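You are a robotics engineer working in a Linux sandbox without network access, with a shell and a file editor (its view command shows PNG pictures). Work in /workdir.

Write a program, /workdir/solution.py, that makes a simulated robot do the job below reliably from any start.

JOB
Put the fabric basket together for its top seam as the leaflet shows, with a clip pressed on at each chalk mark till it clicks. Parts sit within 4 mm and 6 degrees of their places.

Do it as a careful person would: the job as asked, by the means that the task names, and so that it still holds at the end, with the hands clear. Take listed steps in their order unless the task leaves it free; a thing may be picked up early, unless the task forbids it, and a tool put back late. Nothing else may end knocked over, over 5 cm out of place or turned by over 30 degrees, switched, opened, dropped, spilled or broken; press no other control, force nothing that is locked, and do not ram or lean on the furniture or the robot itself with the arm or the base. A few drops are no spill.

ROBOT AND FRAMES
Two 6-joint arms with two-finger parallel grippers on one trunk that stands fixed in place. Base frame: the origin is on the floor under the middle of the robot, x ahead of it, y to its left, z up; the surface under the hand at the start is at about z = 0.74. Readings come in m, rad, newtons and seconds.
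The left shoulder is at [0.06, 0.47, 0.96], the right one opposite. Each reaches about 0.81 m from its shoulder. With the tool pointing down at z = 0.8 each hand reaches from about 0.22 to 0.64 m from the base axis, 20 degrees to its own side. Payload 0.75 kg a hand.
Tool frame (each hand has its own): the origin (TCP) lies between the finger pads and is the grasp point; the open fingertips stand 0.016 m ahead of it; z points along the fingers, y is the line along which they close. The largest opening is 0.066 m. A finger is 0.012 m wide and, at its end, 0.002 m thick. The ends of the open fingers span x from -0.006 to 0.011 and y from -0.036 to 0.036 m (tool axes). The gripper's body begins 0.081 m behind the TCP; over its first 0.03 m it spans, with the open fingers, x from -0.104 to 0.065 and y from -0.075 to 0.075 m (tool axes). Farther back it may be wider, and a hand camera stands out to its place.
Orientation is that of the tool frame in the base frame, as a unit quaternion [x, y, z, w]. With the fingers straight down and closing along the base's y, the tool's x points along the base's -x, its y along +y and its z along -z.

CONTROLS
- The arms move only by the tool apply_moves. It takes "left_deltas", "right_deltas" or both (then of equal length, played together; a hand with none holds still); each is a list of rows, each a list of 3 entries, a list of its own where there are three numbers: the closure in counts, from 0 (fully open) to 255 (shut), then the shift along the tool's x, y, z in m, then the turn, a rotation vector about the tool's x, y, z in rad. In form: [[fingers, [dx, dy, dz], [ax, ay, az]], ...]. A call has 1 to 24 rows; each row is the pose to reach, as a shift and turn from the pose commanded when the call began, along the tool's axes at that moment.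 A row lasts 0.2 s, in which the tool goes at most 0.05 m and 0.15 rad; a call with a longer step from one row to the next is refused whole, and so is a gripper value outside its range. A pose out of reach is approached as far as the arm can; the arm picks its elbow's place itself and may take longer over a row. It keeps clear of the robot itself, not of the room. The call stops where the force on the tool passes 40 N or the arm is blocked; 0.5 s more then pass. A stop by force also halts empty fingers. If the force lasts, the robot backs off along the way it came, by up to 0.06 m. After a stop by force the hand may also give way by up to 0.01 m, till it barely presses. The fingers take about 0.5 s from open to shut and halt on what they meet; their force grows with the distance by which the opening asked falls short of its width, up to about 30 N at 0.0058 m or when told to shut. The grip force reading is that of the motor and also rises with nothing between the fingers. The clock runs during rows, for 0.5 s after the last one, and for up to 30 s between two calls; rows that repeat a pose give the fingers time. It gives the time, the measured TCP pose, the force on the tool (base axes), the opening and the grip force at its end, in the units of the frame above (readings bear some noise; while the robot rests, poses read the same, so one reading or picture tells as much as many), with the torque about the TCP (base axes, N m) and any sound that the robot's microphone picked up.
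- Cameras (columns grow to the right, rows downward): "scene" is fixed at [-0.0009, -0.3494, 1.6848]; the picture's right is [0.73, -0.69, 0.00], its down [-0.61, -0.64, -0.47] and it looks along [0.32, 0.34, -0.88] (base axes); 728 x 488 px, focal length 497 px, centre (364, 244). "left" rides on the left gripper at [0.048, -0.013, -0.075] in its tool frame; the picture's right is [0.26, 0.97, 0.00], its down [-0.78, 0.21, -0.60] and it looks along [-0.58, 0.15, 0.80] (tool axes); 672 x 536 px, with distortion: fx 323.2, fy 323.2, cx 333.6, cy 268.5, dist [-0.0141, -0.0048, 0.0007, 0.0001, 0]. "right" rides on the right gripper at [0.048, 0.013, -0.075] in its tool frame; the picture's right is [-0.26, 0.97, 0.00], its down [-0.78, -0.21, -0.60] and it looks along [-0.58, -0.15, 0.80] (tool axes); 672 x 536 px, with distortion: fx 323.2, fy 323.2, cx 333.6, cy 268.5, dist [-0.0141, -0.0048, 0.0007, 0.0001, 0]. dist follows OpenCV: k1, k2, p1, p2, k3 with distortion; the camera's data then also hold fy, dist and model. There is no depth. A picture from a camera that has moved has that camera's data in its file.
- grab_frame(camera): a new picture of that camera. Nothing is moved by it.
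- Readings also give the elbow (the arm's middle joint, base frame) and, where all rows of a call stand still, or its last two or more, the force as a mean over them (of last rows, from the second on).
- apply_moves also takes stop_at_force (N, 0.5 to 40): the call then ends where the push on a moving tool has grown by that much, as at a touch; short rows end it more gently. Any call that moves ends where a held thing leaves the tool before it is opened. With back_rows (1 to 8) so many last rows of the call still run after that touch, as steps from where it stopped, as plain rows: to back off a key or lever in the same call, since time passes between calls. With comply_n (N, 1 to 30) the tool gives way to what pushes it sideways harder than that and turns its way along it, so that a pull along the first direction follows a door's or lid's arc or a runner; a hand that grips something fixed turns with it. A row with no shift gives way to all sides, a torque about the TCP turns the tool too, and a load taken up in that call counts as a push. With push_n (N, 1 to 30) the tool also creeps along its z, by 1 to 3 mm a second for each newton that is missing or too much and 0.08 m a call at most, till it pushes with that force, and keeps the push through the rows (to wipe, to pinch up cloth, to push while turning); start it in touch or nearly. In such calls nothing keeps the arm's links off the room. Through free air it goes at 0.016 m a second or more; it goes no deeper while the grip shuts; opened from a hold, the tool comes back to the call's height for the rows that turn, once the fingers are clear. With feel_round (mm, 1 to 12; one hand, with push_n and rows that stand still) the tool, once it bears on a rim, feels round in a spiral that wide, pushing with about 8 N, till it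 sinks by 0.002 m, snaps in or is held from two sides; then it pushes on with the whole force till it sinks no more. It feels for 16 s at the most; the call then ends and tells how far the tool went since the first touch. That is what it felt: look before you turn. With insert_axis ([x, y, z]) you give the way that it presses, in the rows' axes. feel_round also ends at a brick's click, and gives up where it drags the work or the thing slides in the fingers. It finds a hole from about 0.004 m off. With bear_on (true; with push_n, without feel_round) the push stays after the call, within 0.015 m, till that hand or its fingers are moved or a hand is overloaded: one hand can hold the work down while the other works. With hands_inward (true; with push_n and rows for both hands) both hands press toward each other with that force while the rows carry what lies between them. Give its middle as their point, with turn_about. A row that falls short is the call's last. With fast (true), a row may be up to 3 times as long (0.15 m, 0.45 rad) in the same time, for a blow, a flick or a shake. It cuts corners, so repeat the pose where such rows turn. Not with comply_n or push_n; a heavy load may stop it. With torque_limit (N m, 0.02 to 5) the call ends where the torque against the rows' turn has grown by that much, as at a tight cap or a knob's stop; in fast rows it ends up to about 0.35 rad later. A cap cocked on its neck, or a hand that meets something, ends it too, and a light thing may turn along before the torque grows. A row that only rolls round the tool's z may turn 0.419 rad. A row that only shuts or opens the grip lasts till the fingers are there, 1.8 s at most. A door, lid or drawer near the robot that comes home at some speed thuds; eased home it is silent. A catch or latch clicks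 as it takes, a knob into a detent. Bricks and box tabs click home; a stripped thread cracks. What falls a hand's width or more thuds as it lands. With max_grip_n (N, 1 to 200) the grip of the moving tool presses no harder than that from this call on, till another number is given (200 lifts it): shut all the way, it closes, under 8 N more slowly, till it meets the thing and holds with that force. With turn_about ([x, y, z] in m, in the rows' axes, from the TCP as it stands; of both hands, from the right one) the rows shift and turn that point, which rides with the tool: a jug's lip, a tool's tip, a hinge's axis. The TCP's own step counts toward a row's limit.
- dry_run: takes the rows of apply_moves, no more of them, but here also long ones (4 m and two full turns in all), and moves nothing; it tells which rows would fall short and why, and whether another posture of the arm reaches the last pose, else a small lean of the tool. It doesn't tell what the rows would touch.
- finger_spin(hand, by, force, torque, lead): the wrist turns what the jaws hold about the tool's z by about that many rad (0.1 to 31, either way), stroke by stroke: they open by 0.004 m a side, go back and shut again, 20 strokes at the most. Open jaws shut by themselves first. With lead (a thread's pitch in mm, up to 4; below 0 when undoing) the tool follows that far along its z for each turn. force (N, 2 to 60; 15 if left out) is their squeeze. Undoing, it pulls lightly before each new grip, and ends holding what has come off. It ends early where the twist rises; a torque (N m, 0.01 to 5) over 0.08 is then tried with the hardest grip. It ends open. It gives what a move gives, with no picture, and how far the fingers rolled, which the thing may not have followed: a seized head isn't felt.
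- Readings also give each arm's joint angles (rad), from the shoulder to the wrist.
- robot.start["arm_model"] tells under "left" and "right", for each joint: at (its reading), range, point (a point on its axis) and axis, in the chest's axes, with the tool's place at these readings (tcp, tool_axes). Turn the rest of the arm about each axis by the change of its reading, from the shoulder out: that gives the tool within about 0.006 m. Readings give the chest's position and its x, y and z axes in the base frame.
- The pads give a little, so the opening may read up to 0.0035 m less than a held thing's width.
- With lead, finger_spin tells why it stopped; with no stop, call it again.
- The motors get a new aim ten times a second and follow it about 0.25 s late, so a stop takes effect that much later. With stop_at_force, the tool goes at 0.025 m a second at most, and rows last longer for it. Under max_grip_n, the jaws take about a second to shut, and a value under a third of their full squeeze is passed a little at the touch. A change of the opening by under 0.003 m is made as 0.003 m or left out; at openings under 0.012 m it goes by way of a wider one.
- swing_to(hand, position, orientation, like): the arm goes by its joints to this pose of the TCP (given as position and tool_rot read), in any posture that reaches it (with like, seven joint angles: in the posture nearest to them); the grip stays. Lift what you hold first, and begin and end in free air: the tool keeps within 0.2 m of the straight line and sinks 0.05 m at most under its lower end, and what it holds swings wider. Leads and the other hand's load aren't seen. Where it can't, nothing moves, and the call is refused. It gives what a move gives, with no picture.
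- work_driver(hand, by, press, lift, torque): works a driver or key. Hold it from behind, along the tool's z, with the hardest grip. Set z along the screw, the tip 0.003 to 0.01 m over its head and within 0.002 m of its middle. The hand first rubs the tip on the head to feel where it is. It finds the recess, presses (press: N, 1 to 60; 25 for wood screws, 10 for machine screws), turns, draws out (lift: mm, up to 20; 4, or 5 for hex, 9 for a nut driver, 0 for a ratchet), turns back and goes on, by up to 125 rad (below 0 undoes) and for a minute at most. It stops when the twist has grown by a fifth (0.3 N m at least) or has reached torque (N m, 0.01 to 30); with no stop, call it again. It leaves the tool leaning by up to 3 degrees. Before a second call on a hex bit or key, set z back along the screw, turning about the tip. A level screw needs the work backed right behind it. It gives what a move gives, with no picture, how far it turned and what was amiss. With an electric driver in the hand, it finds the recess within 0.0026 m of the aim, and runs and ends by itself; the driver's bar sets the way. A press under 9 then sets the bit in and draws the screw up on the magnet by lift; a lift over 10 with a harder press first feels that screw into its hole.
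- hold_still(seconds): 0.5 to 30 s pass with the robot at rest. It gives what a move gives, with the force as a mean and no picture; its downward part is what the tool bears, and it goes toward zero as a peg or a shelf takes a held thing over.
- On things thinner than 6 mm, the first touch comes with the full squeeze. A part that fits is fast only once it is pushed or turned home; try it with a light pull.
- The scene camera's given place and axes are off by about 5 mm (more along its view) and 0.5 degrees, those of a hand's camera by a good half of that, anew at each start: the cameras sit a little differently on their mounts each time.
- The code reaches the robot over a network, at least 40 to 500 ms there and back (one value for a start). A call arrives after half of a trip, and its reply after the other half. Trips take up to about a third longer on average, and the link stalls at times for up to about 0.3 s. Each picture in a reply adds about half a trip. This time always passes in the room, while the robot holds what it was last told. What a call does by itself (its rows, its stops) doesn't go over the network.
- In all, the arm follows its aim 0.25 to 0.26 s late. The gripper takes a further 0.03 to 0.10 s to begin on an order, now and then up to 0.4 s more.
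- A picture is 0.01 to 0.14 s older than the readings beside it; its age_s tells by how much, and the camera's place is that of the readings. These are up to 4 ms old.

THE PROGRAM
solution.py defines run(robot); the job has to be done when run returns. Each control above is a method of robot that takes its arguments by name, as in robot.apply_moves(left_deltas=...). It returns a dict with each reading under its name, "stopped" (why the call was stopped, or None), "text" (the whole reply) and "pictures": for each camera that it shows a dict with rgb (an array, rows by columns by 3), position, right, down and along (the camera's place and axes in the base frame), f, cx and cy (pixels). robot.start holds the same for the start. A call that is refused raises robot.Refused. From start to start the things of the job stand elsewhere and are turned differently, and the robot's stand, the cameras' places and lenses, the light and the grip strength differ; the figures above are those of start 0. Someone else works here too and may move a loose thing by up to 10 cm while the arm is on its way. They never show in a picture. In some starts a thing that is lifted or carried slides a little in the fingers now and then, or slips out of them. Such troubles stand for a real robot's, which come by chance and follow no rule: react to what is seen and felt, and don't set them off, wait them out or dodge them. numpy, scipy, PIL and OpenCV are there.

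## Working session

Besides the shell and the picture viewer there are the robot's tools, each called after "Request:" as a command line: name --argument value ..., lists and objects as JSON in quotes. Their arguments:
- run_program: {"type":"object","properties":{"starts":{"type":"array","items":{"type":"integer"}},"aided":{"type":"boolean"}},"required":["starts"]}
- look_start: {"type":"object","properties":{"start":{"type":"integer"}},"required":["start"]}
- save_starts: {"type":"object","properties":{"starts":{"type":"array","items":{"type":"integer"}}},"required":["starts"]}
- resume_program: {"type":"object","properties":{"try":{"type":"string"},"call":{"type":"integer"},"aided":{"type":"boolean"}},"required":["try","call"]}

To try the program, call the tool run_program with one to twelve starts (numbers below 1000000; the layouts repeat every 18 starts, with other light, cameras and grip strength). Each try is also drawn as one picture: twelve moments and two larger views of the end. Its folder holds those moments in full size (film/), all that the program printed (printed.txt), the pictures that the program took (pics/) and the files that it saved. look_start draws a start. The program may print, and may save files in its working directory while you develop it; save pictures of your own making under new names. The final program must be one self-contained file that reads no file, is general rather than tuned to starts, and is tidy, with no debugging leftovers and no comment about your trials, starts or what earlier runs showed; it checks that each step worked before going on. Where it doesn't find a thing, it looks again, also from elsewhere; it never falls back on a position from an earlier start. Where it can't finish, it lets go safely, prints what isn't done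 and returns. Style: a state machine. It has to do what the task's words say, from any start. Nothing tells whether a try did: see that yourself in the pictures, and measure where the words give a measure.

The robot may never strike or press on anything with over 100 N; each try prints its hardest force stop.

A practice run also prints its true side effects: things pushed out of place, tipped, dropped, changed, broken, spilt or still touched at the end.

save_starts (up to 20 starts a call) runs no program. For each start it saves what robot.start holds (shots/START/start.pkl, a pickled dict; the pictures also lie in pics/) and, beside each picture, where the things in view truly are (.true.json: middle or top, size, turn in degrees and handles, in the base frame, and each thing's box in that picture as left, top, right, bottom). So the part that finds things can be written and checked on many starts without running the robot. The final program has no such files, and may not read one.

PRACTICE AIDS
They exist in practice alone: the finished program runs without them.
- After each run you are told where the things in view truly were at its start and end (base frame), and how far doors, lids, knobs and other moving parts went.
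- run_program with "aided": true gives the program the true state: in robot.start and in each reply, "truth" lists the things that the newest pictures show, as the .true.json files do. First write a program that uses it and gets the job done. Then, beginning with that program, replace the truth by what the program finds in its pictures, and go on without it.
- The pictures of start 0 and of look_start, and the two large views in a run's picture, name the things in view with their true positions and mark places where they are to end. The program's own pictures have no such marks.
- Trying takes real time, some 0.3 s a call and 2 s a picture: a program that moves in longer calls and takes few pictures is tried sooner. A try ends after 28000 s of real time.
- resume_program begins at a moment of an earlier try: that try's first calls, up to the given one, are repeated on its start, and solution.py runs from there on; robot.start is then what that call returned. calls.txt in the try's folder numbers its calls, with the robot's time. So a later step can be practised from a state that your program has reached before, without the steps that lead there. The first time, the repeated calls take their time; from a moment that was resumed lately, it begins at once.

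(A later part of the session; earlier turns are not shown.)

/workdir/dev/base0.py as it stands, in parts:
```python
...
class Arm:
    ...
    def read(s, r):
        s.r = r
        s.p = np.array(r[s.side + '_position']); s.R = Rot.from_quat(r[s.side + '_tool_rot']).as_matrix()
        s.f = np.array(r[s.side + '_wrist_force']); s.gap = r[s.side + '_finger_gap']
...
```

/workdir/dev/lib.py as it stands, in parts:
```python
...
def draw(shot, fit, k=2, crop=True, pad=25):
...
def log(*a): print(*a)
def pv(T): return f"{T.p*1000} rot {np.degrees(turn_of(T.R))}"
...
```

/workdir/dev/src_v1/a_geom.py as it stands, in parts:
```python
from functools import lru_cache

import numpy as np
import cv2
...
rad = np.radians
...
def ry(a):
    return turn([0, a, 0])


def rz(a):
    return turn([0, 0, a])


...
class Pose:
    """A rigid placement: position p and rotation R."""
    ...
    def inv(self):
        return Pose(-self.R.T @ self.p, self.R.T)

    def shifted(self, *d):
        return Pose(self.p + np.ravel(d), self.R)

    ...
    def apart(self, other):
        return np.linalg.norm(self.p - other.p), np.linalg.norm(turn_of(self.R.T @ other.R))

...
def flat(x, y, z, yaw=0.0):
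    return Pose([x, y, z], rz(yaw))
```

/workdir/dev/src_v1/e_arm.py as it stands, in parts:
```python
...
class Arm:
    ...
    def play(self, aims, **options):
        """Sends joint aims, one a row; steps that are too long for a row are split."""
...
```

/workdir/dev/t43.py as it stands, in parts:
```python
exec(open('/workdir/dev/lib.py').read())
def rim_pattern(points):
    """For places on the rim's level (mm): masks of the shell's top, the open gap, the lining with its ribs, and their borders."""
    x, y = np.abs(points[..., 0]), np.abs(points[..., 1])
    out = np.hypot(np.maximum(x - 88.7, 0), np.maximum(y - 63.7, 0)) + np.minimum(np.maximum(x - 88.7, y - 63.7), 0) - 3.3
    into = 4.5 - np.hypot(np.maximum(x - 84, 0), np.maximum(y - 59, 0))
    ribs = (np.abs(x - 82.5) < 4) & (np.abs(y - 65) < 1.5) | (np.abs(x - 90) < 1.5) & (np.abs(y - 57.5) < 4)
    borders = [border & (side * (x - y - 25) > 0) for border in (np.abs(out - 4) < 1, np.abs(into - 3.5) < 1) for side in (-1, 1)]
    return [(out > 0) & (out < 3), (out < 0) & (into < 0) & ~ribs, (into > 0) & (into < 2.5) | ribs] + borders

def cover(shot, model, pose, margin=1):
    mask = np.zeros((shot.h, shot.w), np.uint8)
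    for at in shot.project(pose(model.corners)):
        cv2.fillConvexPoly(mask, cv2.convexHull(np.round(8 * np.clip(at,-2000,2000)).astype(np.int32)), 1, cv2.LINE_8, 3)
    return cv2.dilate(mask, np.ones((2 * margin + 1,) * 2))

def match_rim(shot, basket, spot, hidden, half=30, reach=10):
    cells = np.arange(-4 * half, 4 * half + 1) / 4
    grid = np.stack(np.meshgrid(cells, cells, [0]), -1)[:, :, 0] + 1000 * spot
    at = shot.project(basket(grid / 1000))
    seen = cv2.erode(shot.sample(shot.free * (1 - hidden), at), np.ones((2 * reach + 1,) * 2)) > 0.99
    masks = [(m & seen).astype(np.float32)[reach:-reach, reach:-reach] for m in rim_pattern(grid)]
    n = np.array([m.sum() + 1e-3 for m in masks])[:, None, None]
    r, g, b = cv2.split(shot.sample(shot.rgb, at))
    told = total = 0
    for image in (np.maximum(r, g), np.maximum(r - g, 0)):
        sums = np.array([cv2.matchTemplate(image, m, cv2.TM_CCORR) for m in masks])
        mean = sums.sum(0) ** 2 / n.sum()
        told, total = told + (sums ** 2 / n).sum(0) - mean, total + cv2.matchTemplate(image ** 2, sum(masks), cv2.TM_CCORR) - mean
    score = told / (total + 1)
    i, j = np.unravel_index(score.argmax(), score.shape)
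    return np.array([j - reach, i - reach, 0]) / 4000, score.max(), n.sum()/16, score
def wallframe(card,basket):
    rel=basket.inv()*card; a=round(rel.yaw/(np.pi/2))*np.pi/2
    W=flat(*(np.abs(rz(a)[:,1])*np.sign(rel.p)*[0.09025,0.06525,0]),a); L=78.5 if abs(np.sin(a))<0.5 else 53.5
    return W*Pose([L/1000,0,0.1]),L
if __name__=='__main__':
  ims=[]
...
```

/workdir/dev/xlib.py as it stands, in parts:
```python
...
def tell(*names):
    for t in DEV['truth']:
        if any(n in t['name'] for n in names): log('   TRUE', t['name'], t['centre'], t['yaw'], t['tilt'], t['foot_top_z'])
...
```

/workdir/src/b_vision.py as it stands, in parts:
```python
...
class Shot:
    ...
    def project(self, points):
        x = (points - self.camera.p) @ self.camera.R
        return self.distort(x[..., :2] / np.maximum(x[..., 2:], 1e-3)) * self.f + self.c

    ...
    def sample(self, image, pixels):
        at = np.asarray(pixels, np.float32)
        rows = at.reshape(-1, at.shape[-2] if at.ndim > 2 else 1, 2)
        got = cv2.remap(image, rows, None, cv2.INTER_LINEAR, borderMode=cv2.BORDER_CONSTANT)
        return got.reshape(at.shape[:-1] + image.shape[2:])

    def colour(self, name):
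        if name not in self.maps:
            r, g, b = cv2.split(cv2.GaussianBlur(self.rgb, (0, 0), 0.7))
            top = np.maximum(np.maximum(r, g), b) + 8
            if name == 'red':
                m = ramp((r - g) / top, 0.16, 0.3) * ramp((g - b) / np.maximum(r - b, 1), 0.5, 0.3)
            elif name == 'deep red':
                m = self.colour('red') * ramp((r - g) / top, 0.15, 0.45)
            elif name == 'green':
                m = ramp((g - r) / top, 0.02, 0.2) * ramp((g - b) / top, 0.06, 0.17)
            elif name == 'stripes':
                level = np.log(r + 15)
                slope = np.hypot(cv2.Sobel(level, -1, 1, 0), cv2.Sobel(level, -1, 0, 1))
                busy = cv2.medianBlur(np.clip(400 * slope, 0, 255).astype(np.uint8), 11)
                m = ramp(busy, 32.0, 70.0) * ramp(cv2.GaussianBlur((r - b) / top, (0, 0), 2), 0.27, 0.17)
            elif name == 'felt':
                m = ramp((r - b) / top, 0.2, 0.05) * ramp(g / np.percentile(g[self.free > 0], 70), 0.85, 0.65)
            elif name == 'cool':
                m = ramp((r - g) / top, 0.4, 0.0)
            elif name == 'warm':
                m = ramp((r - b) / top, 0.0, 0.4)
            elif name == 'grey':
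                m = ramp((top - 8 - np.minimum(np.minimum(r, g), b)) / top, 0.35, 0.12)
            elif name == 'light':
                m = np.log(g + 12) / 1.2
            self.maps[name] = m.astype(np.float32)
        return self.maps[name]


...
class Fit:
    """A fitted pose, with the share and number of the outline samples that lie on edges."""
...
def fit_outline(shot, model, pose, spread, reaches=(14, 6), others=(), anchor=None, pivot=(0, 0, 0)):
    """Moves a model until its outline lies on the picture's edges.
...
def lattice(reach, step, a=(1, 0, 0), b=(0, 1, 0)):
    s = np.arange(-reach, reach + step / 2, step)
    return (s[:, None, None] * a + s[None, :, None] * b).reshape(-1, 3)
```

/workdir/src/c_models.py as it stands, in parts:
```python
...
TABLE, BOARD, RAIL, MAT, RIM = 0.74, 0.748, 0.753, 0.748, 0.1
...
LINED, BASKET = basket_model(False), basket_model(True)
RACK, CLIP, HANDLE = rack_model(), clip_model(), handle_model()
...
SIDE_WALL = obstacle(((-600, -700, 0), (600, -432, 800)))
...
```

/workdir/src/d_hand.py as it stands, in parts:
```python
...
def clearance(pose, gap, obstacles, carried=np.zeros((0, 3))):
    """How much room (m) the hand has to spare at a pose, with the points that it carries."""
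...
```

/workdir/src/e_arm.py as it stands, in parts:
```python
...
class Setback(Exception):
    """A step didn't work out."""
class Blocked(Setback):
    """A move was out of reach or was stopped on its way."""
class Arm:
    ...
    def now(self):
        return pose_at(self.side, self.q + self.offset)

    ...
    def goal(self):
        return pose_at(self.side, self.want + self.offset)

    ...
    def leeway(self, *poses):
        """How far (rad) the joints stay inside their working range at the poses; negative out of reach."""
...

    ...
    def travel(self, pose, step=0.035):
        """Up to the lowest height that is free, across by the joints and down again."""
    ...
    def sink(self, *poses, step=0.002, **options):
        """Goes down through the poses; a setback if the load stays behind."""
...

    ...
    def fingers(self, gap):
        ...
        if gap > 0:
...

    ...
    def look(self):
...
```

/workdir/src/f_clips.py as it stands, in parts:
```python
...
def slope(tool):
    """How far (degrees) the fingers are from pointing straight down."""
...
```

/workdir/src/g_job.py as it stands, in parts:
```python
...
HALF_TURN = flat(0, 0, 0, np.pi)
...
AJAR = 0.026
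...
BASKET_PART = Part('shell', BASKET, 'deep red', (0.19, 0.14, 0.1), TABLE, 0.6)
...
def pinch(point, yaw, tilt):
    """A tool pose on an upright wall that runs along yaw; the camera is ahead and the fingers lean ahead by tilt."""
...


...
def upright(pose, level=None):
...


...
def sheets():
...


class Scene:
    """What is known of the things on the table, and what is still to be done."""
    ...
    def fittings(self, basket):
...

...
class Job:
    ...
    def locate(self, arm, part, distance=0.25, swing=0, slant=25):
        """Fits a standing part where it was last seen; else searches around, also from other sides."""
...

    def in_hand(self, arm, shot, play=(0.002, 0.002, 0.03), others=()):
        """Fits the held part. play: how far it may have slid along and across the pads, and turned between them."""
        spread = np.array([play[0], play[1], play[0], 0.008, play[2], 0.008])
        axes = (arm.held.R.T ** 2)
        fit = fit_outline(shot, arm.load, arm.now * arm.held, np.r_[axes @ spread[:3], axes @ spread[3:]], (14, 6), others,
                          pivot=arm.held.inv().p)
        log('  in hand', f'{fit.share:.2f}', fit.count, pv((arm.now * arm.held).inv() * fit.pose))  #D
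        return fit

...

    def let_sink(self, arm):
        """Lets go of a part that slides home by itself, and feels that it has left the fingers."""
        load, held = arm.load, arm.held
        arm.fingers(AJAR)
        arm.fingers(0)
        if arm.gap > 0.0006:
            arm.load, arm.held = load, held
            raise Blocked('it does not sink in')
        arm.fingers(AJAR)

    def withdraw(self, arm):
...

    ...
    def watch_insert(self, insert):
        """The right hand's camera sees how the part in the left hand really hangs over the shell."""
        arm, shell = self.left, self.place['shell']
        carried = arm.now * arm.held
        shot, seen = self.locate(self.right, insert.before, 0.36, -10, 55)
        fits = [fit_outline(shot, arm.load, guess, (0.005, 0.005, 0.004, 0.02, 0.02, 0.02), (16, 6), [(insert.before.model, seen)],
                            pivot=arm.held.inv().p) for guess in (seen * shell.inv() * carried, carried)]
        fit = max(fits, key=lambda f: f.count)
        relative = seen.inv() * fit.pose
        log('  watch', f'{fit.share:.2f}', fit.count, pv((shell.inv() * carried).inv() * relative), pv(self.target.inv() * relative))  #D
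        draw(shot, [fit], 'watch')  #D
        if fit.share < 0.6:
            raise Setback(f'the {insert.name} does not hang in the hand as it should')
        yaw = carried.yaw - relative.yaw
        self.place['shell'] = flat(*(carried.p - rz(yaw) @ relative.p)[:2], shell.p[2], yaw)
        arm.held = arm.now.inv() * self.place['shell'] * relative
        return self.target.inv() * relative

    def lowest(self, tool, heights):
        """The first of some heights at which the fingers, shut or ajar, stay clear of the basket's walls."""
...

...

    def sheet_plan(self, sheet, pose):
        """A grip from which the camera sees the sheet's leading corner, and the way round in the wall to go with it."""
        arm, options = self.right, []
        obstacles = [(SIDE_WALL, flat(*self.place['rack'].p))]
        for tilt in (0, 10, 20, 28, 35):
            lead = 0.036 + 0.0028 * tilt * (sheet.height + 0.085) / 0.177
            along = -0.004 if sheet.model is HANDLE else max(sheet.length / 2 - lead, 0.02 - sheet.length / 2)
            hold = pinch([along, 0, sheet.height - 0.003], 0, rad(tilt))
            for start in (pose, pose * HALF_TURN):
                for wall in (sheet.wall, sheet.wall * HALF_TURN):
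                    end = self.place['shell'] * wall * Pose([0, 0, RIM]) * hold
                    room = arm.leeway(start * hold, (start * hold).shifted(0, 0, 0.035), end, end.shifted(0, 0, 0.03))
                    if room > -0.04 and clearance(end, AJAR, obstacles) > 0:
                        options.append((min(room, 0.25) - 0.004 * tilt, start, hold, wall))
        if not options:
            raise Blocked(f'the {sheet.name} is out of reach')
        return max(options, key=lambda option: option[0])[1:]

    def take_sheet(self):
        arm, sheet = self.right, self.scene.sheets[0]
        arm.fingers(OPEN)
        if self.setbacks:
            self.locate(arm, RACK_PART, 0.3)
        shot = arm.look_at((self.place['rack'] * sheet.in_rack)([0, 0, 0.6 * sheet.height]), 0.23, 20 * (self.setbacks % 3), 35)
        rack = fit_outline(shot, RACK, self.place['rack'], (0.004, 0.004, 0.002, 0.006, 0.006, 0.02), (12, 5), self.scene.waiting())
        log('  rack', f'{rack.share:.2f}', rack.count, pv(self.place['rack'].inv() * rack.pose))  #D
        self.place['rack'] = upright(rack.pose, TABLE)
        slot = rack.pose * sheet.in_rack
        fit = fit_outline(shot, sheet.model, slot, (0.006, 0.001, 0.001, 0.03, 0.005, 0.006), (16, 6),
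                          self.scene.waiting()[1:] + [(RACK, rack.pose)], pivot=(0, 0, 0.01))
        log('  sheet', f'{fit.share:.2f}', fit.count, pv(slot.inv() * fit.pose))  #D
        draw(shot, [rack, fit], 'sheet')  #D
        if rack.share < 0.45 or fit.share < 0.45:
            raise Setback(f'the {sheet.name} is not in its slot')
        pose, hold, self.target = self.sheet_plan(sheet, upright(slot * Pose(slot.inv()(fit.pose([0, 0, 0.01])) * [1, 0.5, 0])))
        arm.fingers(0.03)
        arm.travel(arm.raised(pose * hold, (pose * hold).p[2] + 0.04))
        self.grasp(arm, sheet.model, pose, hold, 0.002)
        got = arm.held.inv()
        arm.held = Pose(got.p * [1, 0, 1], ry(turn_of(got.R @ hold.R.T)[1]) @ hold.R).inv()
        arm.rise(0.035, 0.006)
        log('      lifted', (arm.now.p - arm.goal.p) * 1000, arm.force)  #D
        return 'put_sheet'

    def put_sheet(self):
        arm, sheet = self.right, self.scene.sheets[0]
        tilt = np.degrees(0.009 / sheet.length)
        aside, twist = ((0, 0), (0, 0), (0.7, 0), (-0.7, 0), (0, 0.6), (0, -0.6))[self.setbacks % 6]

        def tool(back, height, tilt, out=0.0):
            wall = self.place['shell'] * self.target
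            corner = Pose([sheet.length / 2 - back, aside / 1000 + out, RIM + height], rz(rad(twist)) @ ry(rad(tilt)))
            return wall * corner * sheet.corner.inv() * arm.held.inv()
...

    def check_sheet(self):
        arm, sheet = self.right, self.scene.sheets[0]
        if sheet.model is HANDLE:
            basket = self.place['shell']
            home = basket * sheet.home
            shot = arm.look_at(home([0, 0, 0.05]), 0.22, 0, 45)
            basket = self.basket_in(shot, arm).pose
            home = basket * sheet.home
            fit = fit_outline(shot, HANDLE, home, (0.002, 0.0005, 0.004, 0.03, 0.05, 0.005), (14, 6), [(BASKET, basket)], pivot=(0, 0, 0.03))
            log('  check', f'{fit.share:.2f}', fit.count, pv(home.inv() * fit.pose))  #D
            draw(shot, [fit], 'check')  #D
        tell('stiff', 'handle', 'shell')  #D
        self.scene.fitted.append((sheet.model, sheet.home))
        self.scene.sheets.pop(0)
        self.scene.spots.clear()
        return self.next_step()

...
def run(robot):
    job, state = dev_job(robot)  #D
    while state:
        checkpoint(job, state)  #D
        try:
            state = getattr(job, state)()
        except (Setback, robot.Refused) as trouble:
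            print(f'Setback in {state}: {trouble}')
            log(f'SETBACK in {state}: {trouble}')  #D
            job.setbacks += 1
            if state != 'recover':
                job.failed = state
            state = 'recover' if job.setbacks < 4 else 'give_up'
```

```bash
cd /workdir && python3 - <<'E'
f='src/c_models.py'; s=open(f).read()
s+='''

def rim_pattern(points):
    """For places (mm) on the rim's level: masks of the shell, the open gap, the lining, the marks and the rim's borders."""
    x, y = np.abs(points[..., 0]), np.abs(points[..., 1])
    out = np.hypot(np.maximum(x - 88.7, 0), np.maximum(y - 63.7, 0)) + np.minimum(np.maximum(x - 88.7, y - 63.7), 0) - 3.3
    into = 4.5 - np.hypot(np.maximum(x - 84, 0), np.maximum(y - 59, 0))
    ribs = (np.abs(x - 82.5) < 4) & (np.abs(y - 65) < 1.5) | (np.abs(x - 90) < 1.5) & (np.abs(y - 57.5) < 4)
    shell, chalk = np.abs(out - 1.5) < 1.5, np.abs(np.abs(x - 42) - 21) < 1.35
    borders = [b & (side * (x - y - 25) > 0) for b in (np.abs(out - 4) < 1, np.abs(into - 3.5) < 1) for side in (-1, 1)]
    return [shell & ~chalk, (out < 0) & (into < 0) & ~ribs, (np.abs(into - 1.25) < 1.25) | ribs, shell & chalk] + borders


def match_rim(shot, basket, spot, others, half=36, reach=12):
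    """Shifts the basket till the pattern of its rim around a spot explains the picture's colours best.

    half is in mm, reach in quarters of a mm. The share of the fit is that of the colours' variance.
    """
    cells = np.arange(-4 * half, 4 * half + 1) / 4
    grid = np.stack(np.meshgrid(cells, cells, [0]), -1)[:, :, 0] + 1000 * spot
    at = shot.project(basket(grid / 1000))
    seen = cv2.erode(shot.sample(shot.uncovered(others), at), np.ones((2 * reach + 1,) * 2)) > 0.99
    masks = [(m & seen).astype(np.float32)[reach:-reach, reach:-reach] for m in rim_pattern(grid)]
    n = np.array([m.sum() + 1e-3 for m in masks])[:, None, None]
    r, g, _ = cv2.split(shot.sample(shot.rgb, at))
    explained = total = 0
    for image in (np.maximum(r, g), np.maximum(r - g, 0)):
        sums = np.array([cv2.matchTemplate(image, m, cv2.TM_CCORR) for m in masks])
        mean = sums.sum(0) ** 2 / n.sum()
        explained += (sums ** 2 / n).sum(0) - mean
        total += cv2.matchTemplate(image ** 2, sum(masks), cv2.TM_CCORR) - mean
    shifts = lattice(reach / 4000, 0.00025, (0, 1, 0), (1, 0, 0))
    shares = (explained / (total + 1)).ravel()
    best = (shares - 4000 * (shifts ** 2).sum(1)).argmax()
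    return Fit(basket * Pose(shifts[best]), shares[best], int(n[:3].min() / 16))
'''
open(f,'w').write(s)

f='src/b_vision.py'; s=open(f).read()
s=s.replace('''    def colour(self, name):''','''    def uncovered(self, things):
        """The part of the picture that neither the fingers nor some things hide."""
        free = self.free.copy()
        for model, pose in things:
            for at in np.clip(self.project(pose(model.corners)), -2000, 2000):
                cv2.fillConvexPoly(free, cv2.convexHull(np.round(at).astype(np.int32)), 0)
        return free

    def colour(self, name):''')
open(f,'w').write(s)

f='src/g_job.py'; s=open(f).read()
a=s.index("    def in_hand(self"); b=s.index("    def let_sink")
s=s[:a]+'''    def in_hand(self, arm, shot, play, others=()):
        """Fits the held part. play: how far it may have slid along and across the pads, and turned between them."""
        def fit_with(wider, swing, reaches):
            spread = np.array([wider * play[0], play[1], wider * play[0], 0.008, wider * play[2], 0.008])
            axes = arm.held.R.T ** 2
            return fit_outline(shot, arm.load, arm.now * Pose([0, 0, 0], ry(swing)) * arm.held,
                               np.r_[axes @ spread[:3], axes @ spread[3:]], reaches, others, pivot=arm.held.inv().p)

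        fit = fit_with(1, 0, (14, 6))
        if fit.share < 0.8:
            wide = max((fit_with(3, swing, (30, 12, 5)) for swing in (0, -0.1, 0.1, -0.22, 0.22)), key=lambda f: f.share * f.count)
            fit = wide if wide.share > fit.share + 0.1 else fit
        log('  in hand', f'{fit.share:.2f}', fit.count, pv((arm.now * arm.held).inv() * fit.pose))  #D
        return fit

    def basket_in(self, shot, arm):
        """Refits the basket in a picture from close above it."""
        before = upright(self.place['shell'], TABLE)
        others = self.scene.fittings(before) + [(arm.load, arm.now * arm.held)] * (arm.load is not None)
        fit = max((fit_outline(shot, BASKET, before, (far, far, 0.002, 0.008, 0.008, 5 * far), reaches, others)
                   for far, reaches in ((0.004, (10, 5)), (0.01, (26, 12, 5)))), key=lambda f: f.count)
        log('  basket', f'{fit.share:.2f}', fit.count, pv(before.inv() * fit.pose))  #D
        if fit.share < 0.5 or fit.count < 25:
            draw(shot, [fit], 'lost')  #D
            raise Setback('the basket is not where it was')
        self.place['shell'] = fit.pose
        return fit

'''+s[b:]

a=s.index("    def sheet_plan"); b=s.index("    def take_sheet")
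s=s[:a]+'''    def sheet_plan(self, sheet, pose):
        """A grip from which the camera sees the sheet's leading corner, and the way round in the wall to go with it."""
        arm, options = self.right, []
        obstacles = [(SIDE_WALL, flat(*self.place['rack'].p))]
        for tilt, extra in product((0, 10, 20, 28, 35), (0, 0.0008)):
            lead = 0.036 + (0.0018 + extra) * tilt * (sheet.height + 0.085) / 0.177
            along = max(sheet.length / 2 - lead, -0.022 if sheet.model is HANDLE else 0.02 - sheet.length / 2)
            hold = pinch([along, 0, sheet.height - 0.003 - 10 * along ** 2 * (sheet.model is HANDLE)], 0, rad(tilt))
            for start, wall in product((pose, pose * HALF_TURN), (sheet.wall, sheet.wall * HALF_TURN)):
                end = self.place['shell'] * wall * Pose([0, 0, RIM]) * hold
                room = arm.leeway(start * hold, (start * hold).shifted(0, 0, 0.035),
                                  end.shifted(0, 0, 0.03), end.shifted(0, 0, max(0.02 - sheet.height, sheet.level - RIM)))
                if room > -0.04 and clearance(end, AJAR, obstacles) > 0:
                    options.append((min(room, 0.18) - (0.003 + extra) * tilt, start, hold, wall))
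        if not options:
            raise Blocked(f'the {sheet.name} is out of reach')
        return max(options, key=lambda option: option[0])[1:]

'''+s[b:]

a=s.index("    def put_sheet"); b=s.index("    def check_sheet")
s=s[:a]+'''    def see_held_sheet(self, shot):
        """Refits the held sheet, and tells by how much it has swung in the fingers."""
        arm = self.right
        fit = self.in_hand(arm, shot, (0.002, 0.0004, 0.025), [(BASKET, self.place['shell'])])
        draw(shot, [fit, Fit(self.place['shell'])], 'held')  #D
        if fit.share < 0.5:
            raise Setback(f'the {self.scene.sheets[0].name} does not hang in the hand as it should')
        swing = fit.pose.apart(arm.now * arm.held)[1]
        arm.held = arm.now.inv() * fit.pose
        return swing

    def see_gap(self, shot):
        """Refits the basket to the part of its rim where the held sheet's leading corner goes."""
        arm, sheet = self.right, self.scene.sheets[0]
        spot = self.target([sheet.length / 2 - 0.0006 * slope(arm.held), 0, RIM])
        fit = match_rim(shot, self.place['shell'], spot, [(arm.load, arm.now * arm.held)])
        log('  gap', f'{fit.share:.2f}', fit.count, self.target.R.T @ (self.place['shell'].inv() * fit.pose).p * 1000)  #D
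        draw(shot, [Fit(arm.now * arm.held), fit], 'over')  #D
        if fit.share > 0.6 and fit.count > 12:
            self.place['shell'] = fit.pose

    def put_sheet(self):
        """The tilted sheet goes in by its leading corner, slides up to the rib there, and is set level."""
        arm, sheet = self.right, self.scene.sheets[0]
        aside, twist = ((0, 0), (0, 0), (0.8, 0), (-0.8, 0), (0, 0.6), (0, -0.6))[self.setbacks % 6]

        def corner(ahead, height, out=0.0, lift=0.01):
            return Pose([sheet.length / 2 + ahead, aside / 1000 + out, RIM + height], rz(rad(twist)) @ ry(lift / sheet.length))

        def tool(*where, **how):
            return self.place['shell'] * self.target * corner(*where, **how) * sheet.corner.inv() * arm.held.inv()

        def arrive(*where):
            across = np.diag([0.3, 1, 0.3]) @ (self.place['shell'] * self.target).R.T
            arm.arrive(tool(*where), (arm.held * sheet.corner).p, 0.0004, across, 0.018, 4)
            return arm.look()

        def miss():
            off = tool(-0.003, 0.003)((arm.held * sheet.corner).p) - (arm.now * arm.held * sheet.corner).p
            log('   miss', off @ (self.place['shell'] * self.target).R * 1000)  #D
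            return abs(off @ (self.place['shell'] * self.target).R[:, 1])

        if self.setbacks > 1:
            self.locate(arm, BASKET_PART, 0.3)
        arm.travel(tool(-0.003, 0.03, 0.012), 0.03)
        shot = arm.look()
        self.basket_in(shot, arm)
        self.see_held_sheet(shot)
        shot = arrive(-0.003, 0.007, 0.011)
        self.see_held_sheet(shot)
        self.see_gap(shot)
        for _ in range(3):
            self.see_gap(arrive(-0.003, 0.003))
            if miss() < 0.0006:
                break
        arm.sink(arm.goal.shifted(0, 0, -0.008), step=0.0015)
        arm.sink(tool(0.0015, -0.006), tool(0.0015, -0.02), step=0.0015)
        shot = arm.look()
        self.see_gap(shot)
        if self.see_held_sheet(shot) > rad(2):
            raise Blocked(f'the {sheet.name} has caught on the rim')
        depth = self.lowest(lambda d: tool(0, -d, lift=0), np.arange(RIM - sheet.level - 0.002, 0, -0.001))
        arm.sink(tool(0, -0.022, lift=0), tool(0, -depth, lift=0), step=0.004, stop_at_force=14)
        if sheet.model is not HANDLE:
            self.let_sink(arm)
        arm.fingers(AJAR)
        self.withdraw(arm)
        return 'check_sheet'

'''+s[b:]
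s=s.replace("""        draw(shot, [fit], 'watch')  #D
""","""        draw(shot, [fit, Fit(seen)], 'watch')  #D
        tell('shell', insert.name)  #D
        draw(arm.look(), [Fit(carried), Fit(shell)], 'own')  #D
""")
s=s.replace("job.setbacks < 4","job.setbacks < 6")
open(f,'w').write(s)
f='src/a_geom.py'; s=open(f).read()
s=s.replace("from functools import lru_cache\n","from functools import lru_cache\nfrom itertools import product\n")
open(f,'w').write(s)
E
cat > dev/t44.py <<'E'
exec(open('/workdir/dev/lib.py').read())
job=object.__new__(Job); job.scene=Scene(); job.place=job.scene.place
arm=job.right=object.__new__(Arm); arm.side='right'; arm.offset=np.zeros(6)
for rack in ((0.407,-0.21),(0.457,-0.26),(0.457,-0.21),(0.507,-0.21)):
  for bx in (0.43,0.46,0.49,0.51):
    job.place['rack']=flat(*rack,TABLE); job.place['shell']=flat(bx,rack[1]-0.262,TABLE); out=[]
    for sh in sheets():
        try:
            start,hold,wall=job.sheet_plan(sh,job.place['rack']*sh.in_rack)
            end=job.place['shell']*wall*Pose([0,0,RIM])*hold
            out.append(f"t{slope(hold):.0f}/{(sh.length/2-hold.p[0])*1000:.0f} {arm.leeway(start*hold,(start*hold).shifted(0,0,0.035)):.2f} {arm.leeway(end.shifted(0,0,0.03),end.shifted(0,0,max(0.02-sh.height,sh.level-RIM))):.2f}")
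        except Blocked: out.append('----')
    print(rack,bx,' | '.join(out))
E
python3 dev/t44.py
```

```text
(0.407, -0.21) 0.43 t0/36 0.32 0.58 | t0/36 0.36 0.58 | t0/36 0.58 0.66 | t0/36 0.45 0.53 | t0/36 0.66 0.71 | t0/36 0.52 0.68
(0.407, -0.21) 0.46 t0/36 0.32 0.62 | t0/36 0.36 0.62 | t0/36 0.58 0.56 | t0/36 0.45 0.55 | t0/36 0.66 0.62 | t0/36 0.52 0.70
(0.407, -0.21) 0.49 t0/36 0.32 0.66 | t0/36 0.36 0.66 | t0/36 0.58 0.46 | t0/36 0.45 0.59 | t0/36 0.66 0.43 | t0/36 0.52 0.72
(0.407, -0.21) 0.51 t0/36 0.32 0.70 | t0/36 0.36 0.70 | t0/36 0.58 0.38 | t0/36 0.45 0.61 | t0/36 0.66 0.25 | t0/36 0.52 0.74
(0.457, -0.26) 0.43 t0/36 0.28 0.57 | t0/36 0.26 0.60 | t0/36 0.50 0.65 | t0/36 0.35 0.53 | t0/36 0.70 0.71 | t0/36 0.50 0.68
(0.457, -0.26) 0.46 t0/36 0.28 0.61 | t0/36 0.26 0.64 | t0/36 0.50 0.56 | t0/36 0.35 0.55 | t0/36 0.70 0.61 | t0/36 0.50 0.70
(0.457, -0.26) 0.49 t0/36 0.28 0.66 | t0/36 0.26 0.68 | t0/36 0.50 0.46 | t0/36 0.35 0.59 | t0/36 0.70 0.42 | t0/36 0.50 0.73
(0.457, -0.26) 0.51 t0/36 0.28 0.69 | t0/36 0.26 0.72 | t0/36 0.50 0.38 | t0/36 0.35 0.61 | t0/36 0.70 0.24 | t0/36 0.50 0.75
(0.457, -0.21) 0.43 t0/36 0.36 0.58 | t20/72 0.19 0.47 | t0/36 0.45 0.66 | t0/36 0.29 0.53 | t0/36 0.65 0.71 | t0/36 0.38 0.68
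(0.457, -0.21) 0.46 t0/36 0.36 0.62 | t20/72 0.19 0.42 | t0/36 0.45 0.56 | t0/36 0.29 0.55 | t0/36 0.65 0.62 | t0/36 0.38 0.70
(0.457, -0.21) 0.49 t0/36 0.36 0.66 | t20/72 0.19 0.35 | t0/36 0.45 0.46 | t0/36 0.29 0.59 | t0/36 0.65 0.43 | t0/36 0.38 0.72
(0.457, -0.21) 0.51 t0/36 0.36 0.70 | t20/72 0.19 0.29 | t0/36 0.45 0.38 | t0/36 0.29 0.61 | t0/36 0.65 0.25 | t0/36 0.38 0.74
(0.507, -0.21) 0.43 t20/72 0.19 0.48 | t35/127 0.10 0.03 | t0/36 0.29 0.66 | t20/65 0.17 0.64 | t0/36 0.51 0.71 | t0/36 0.30 0.68
(0.507, -0.21) 0.46 t20/72 0.19 0.42 | t35/99 -0.02 0.03 | t0/36 0.29 0.56 | t20/65 0.17 0.66 | t0/36 0.51 0.62 | t0/36 0.30 0.70
(0.507, -0.21) 0.49 t20/72 0.19 0.35 | ---- | t0/36 0.29 0.46 | t20/65 0.17 0.69 | t0/36 0.51 0.43 | t0/36 0.30 0.72
(0.507, -0.21) 0.51 t20/72 0.19 0.29 | ---- | t0/36 0.29 0.38 | t20/65 0.17 0.71 | t0/36 0.51 0.25 | t0/36 0.30 0.74
```

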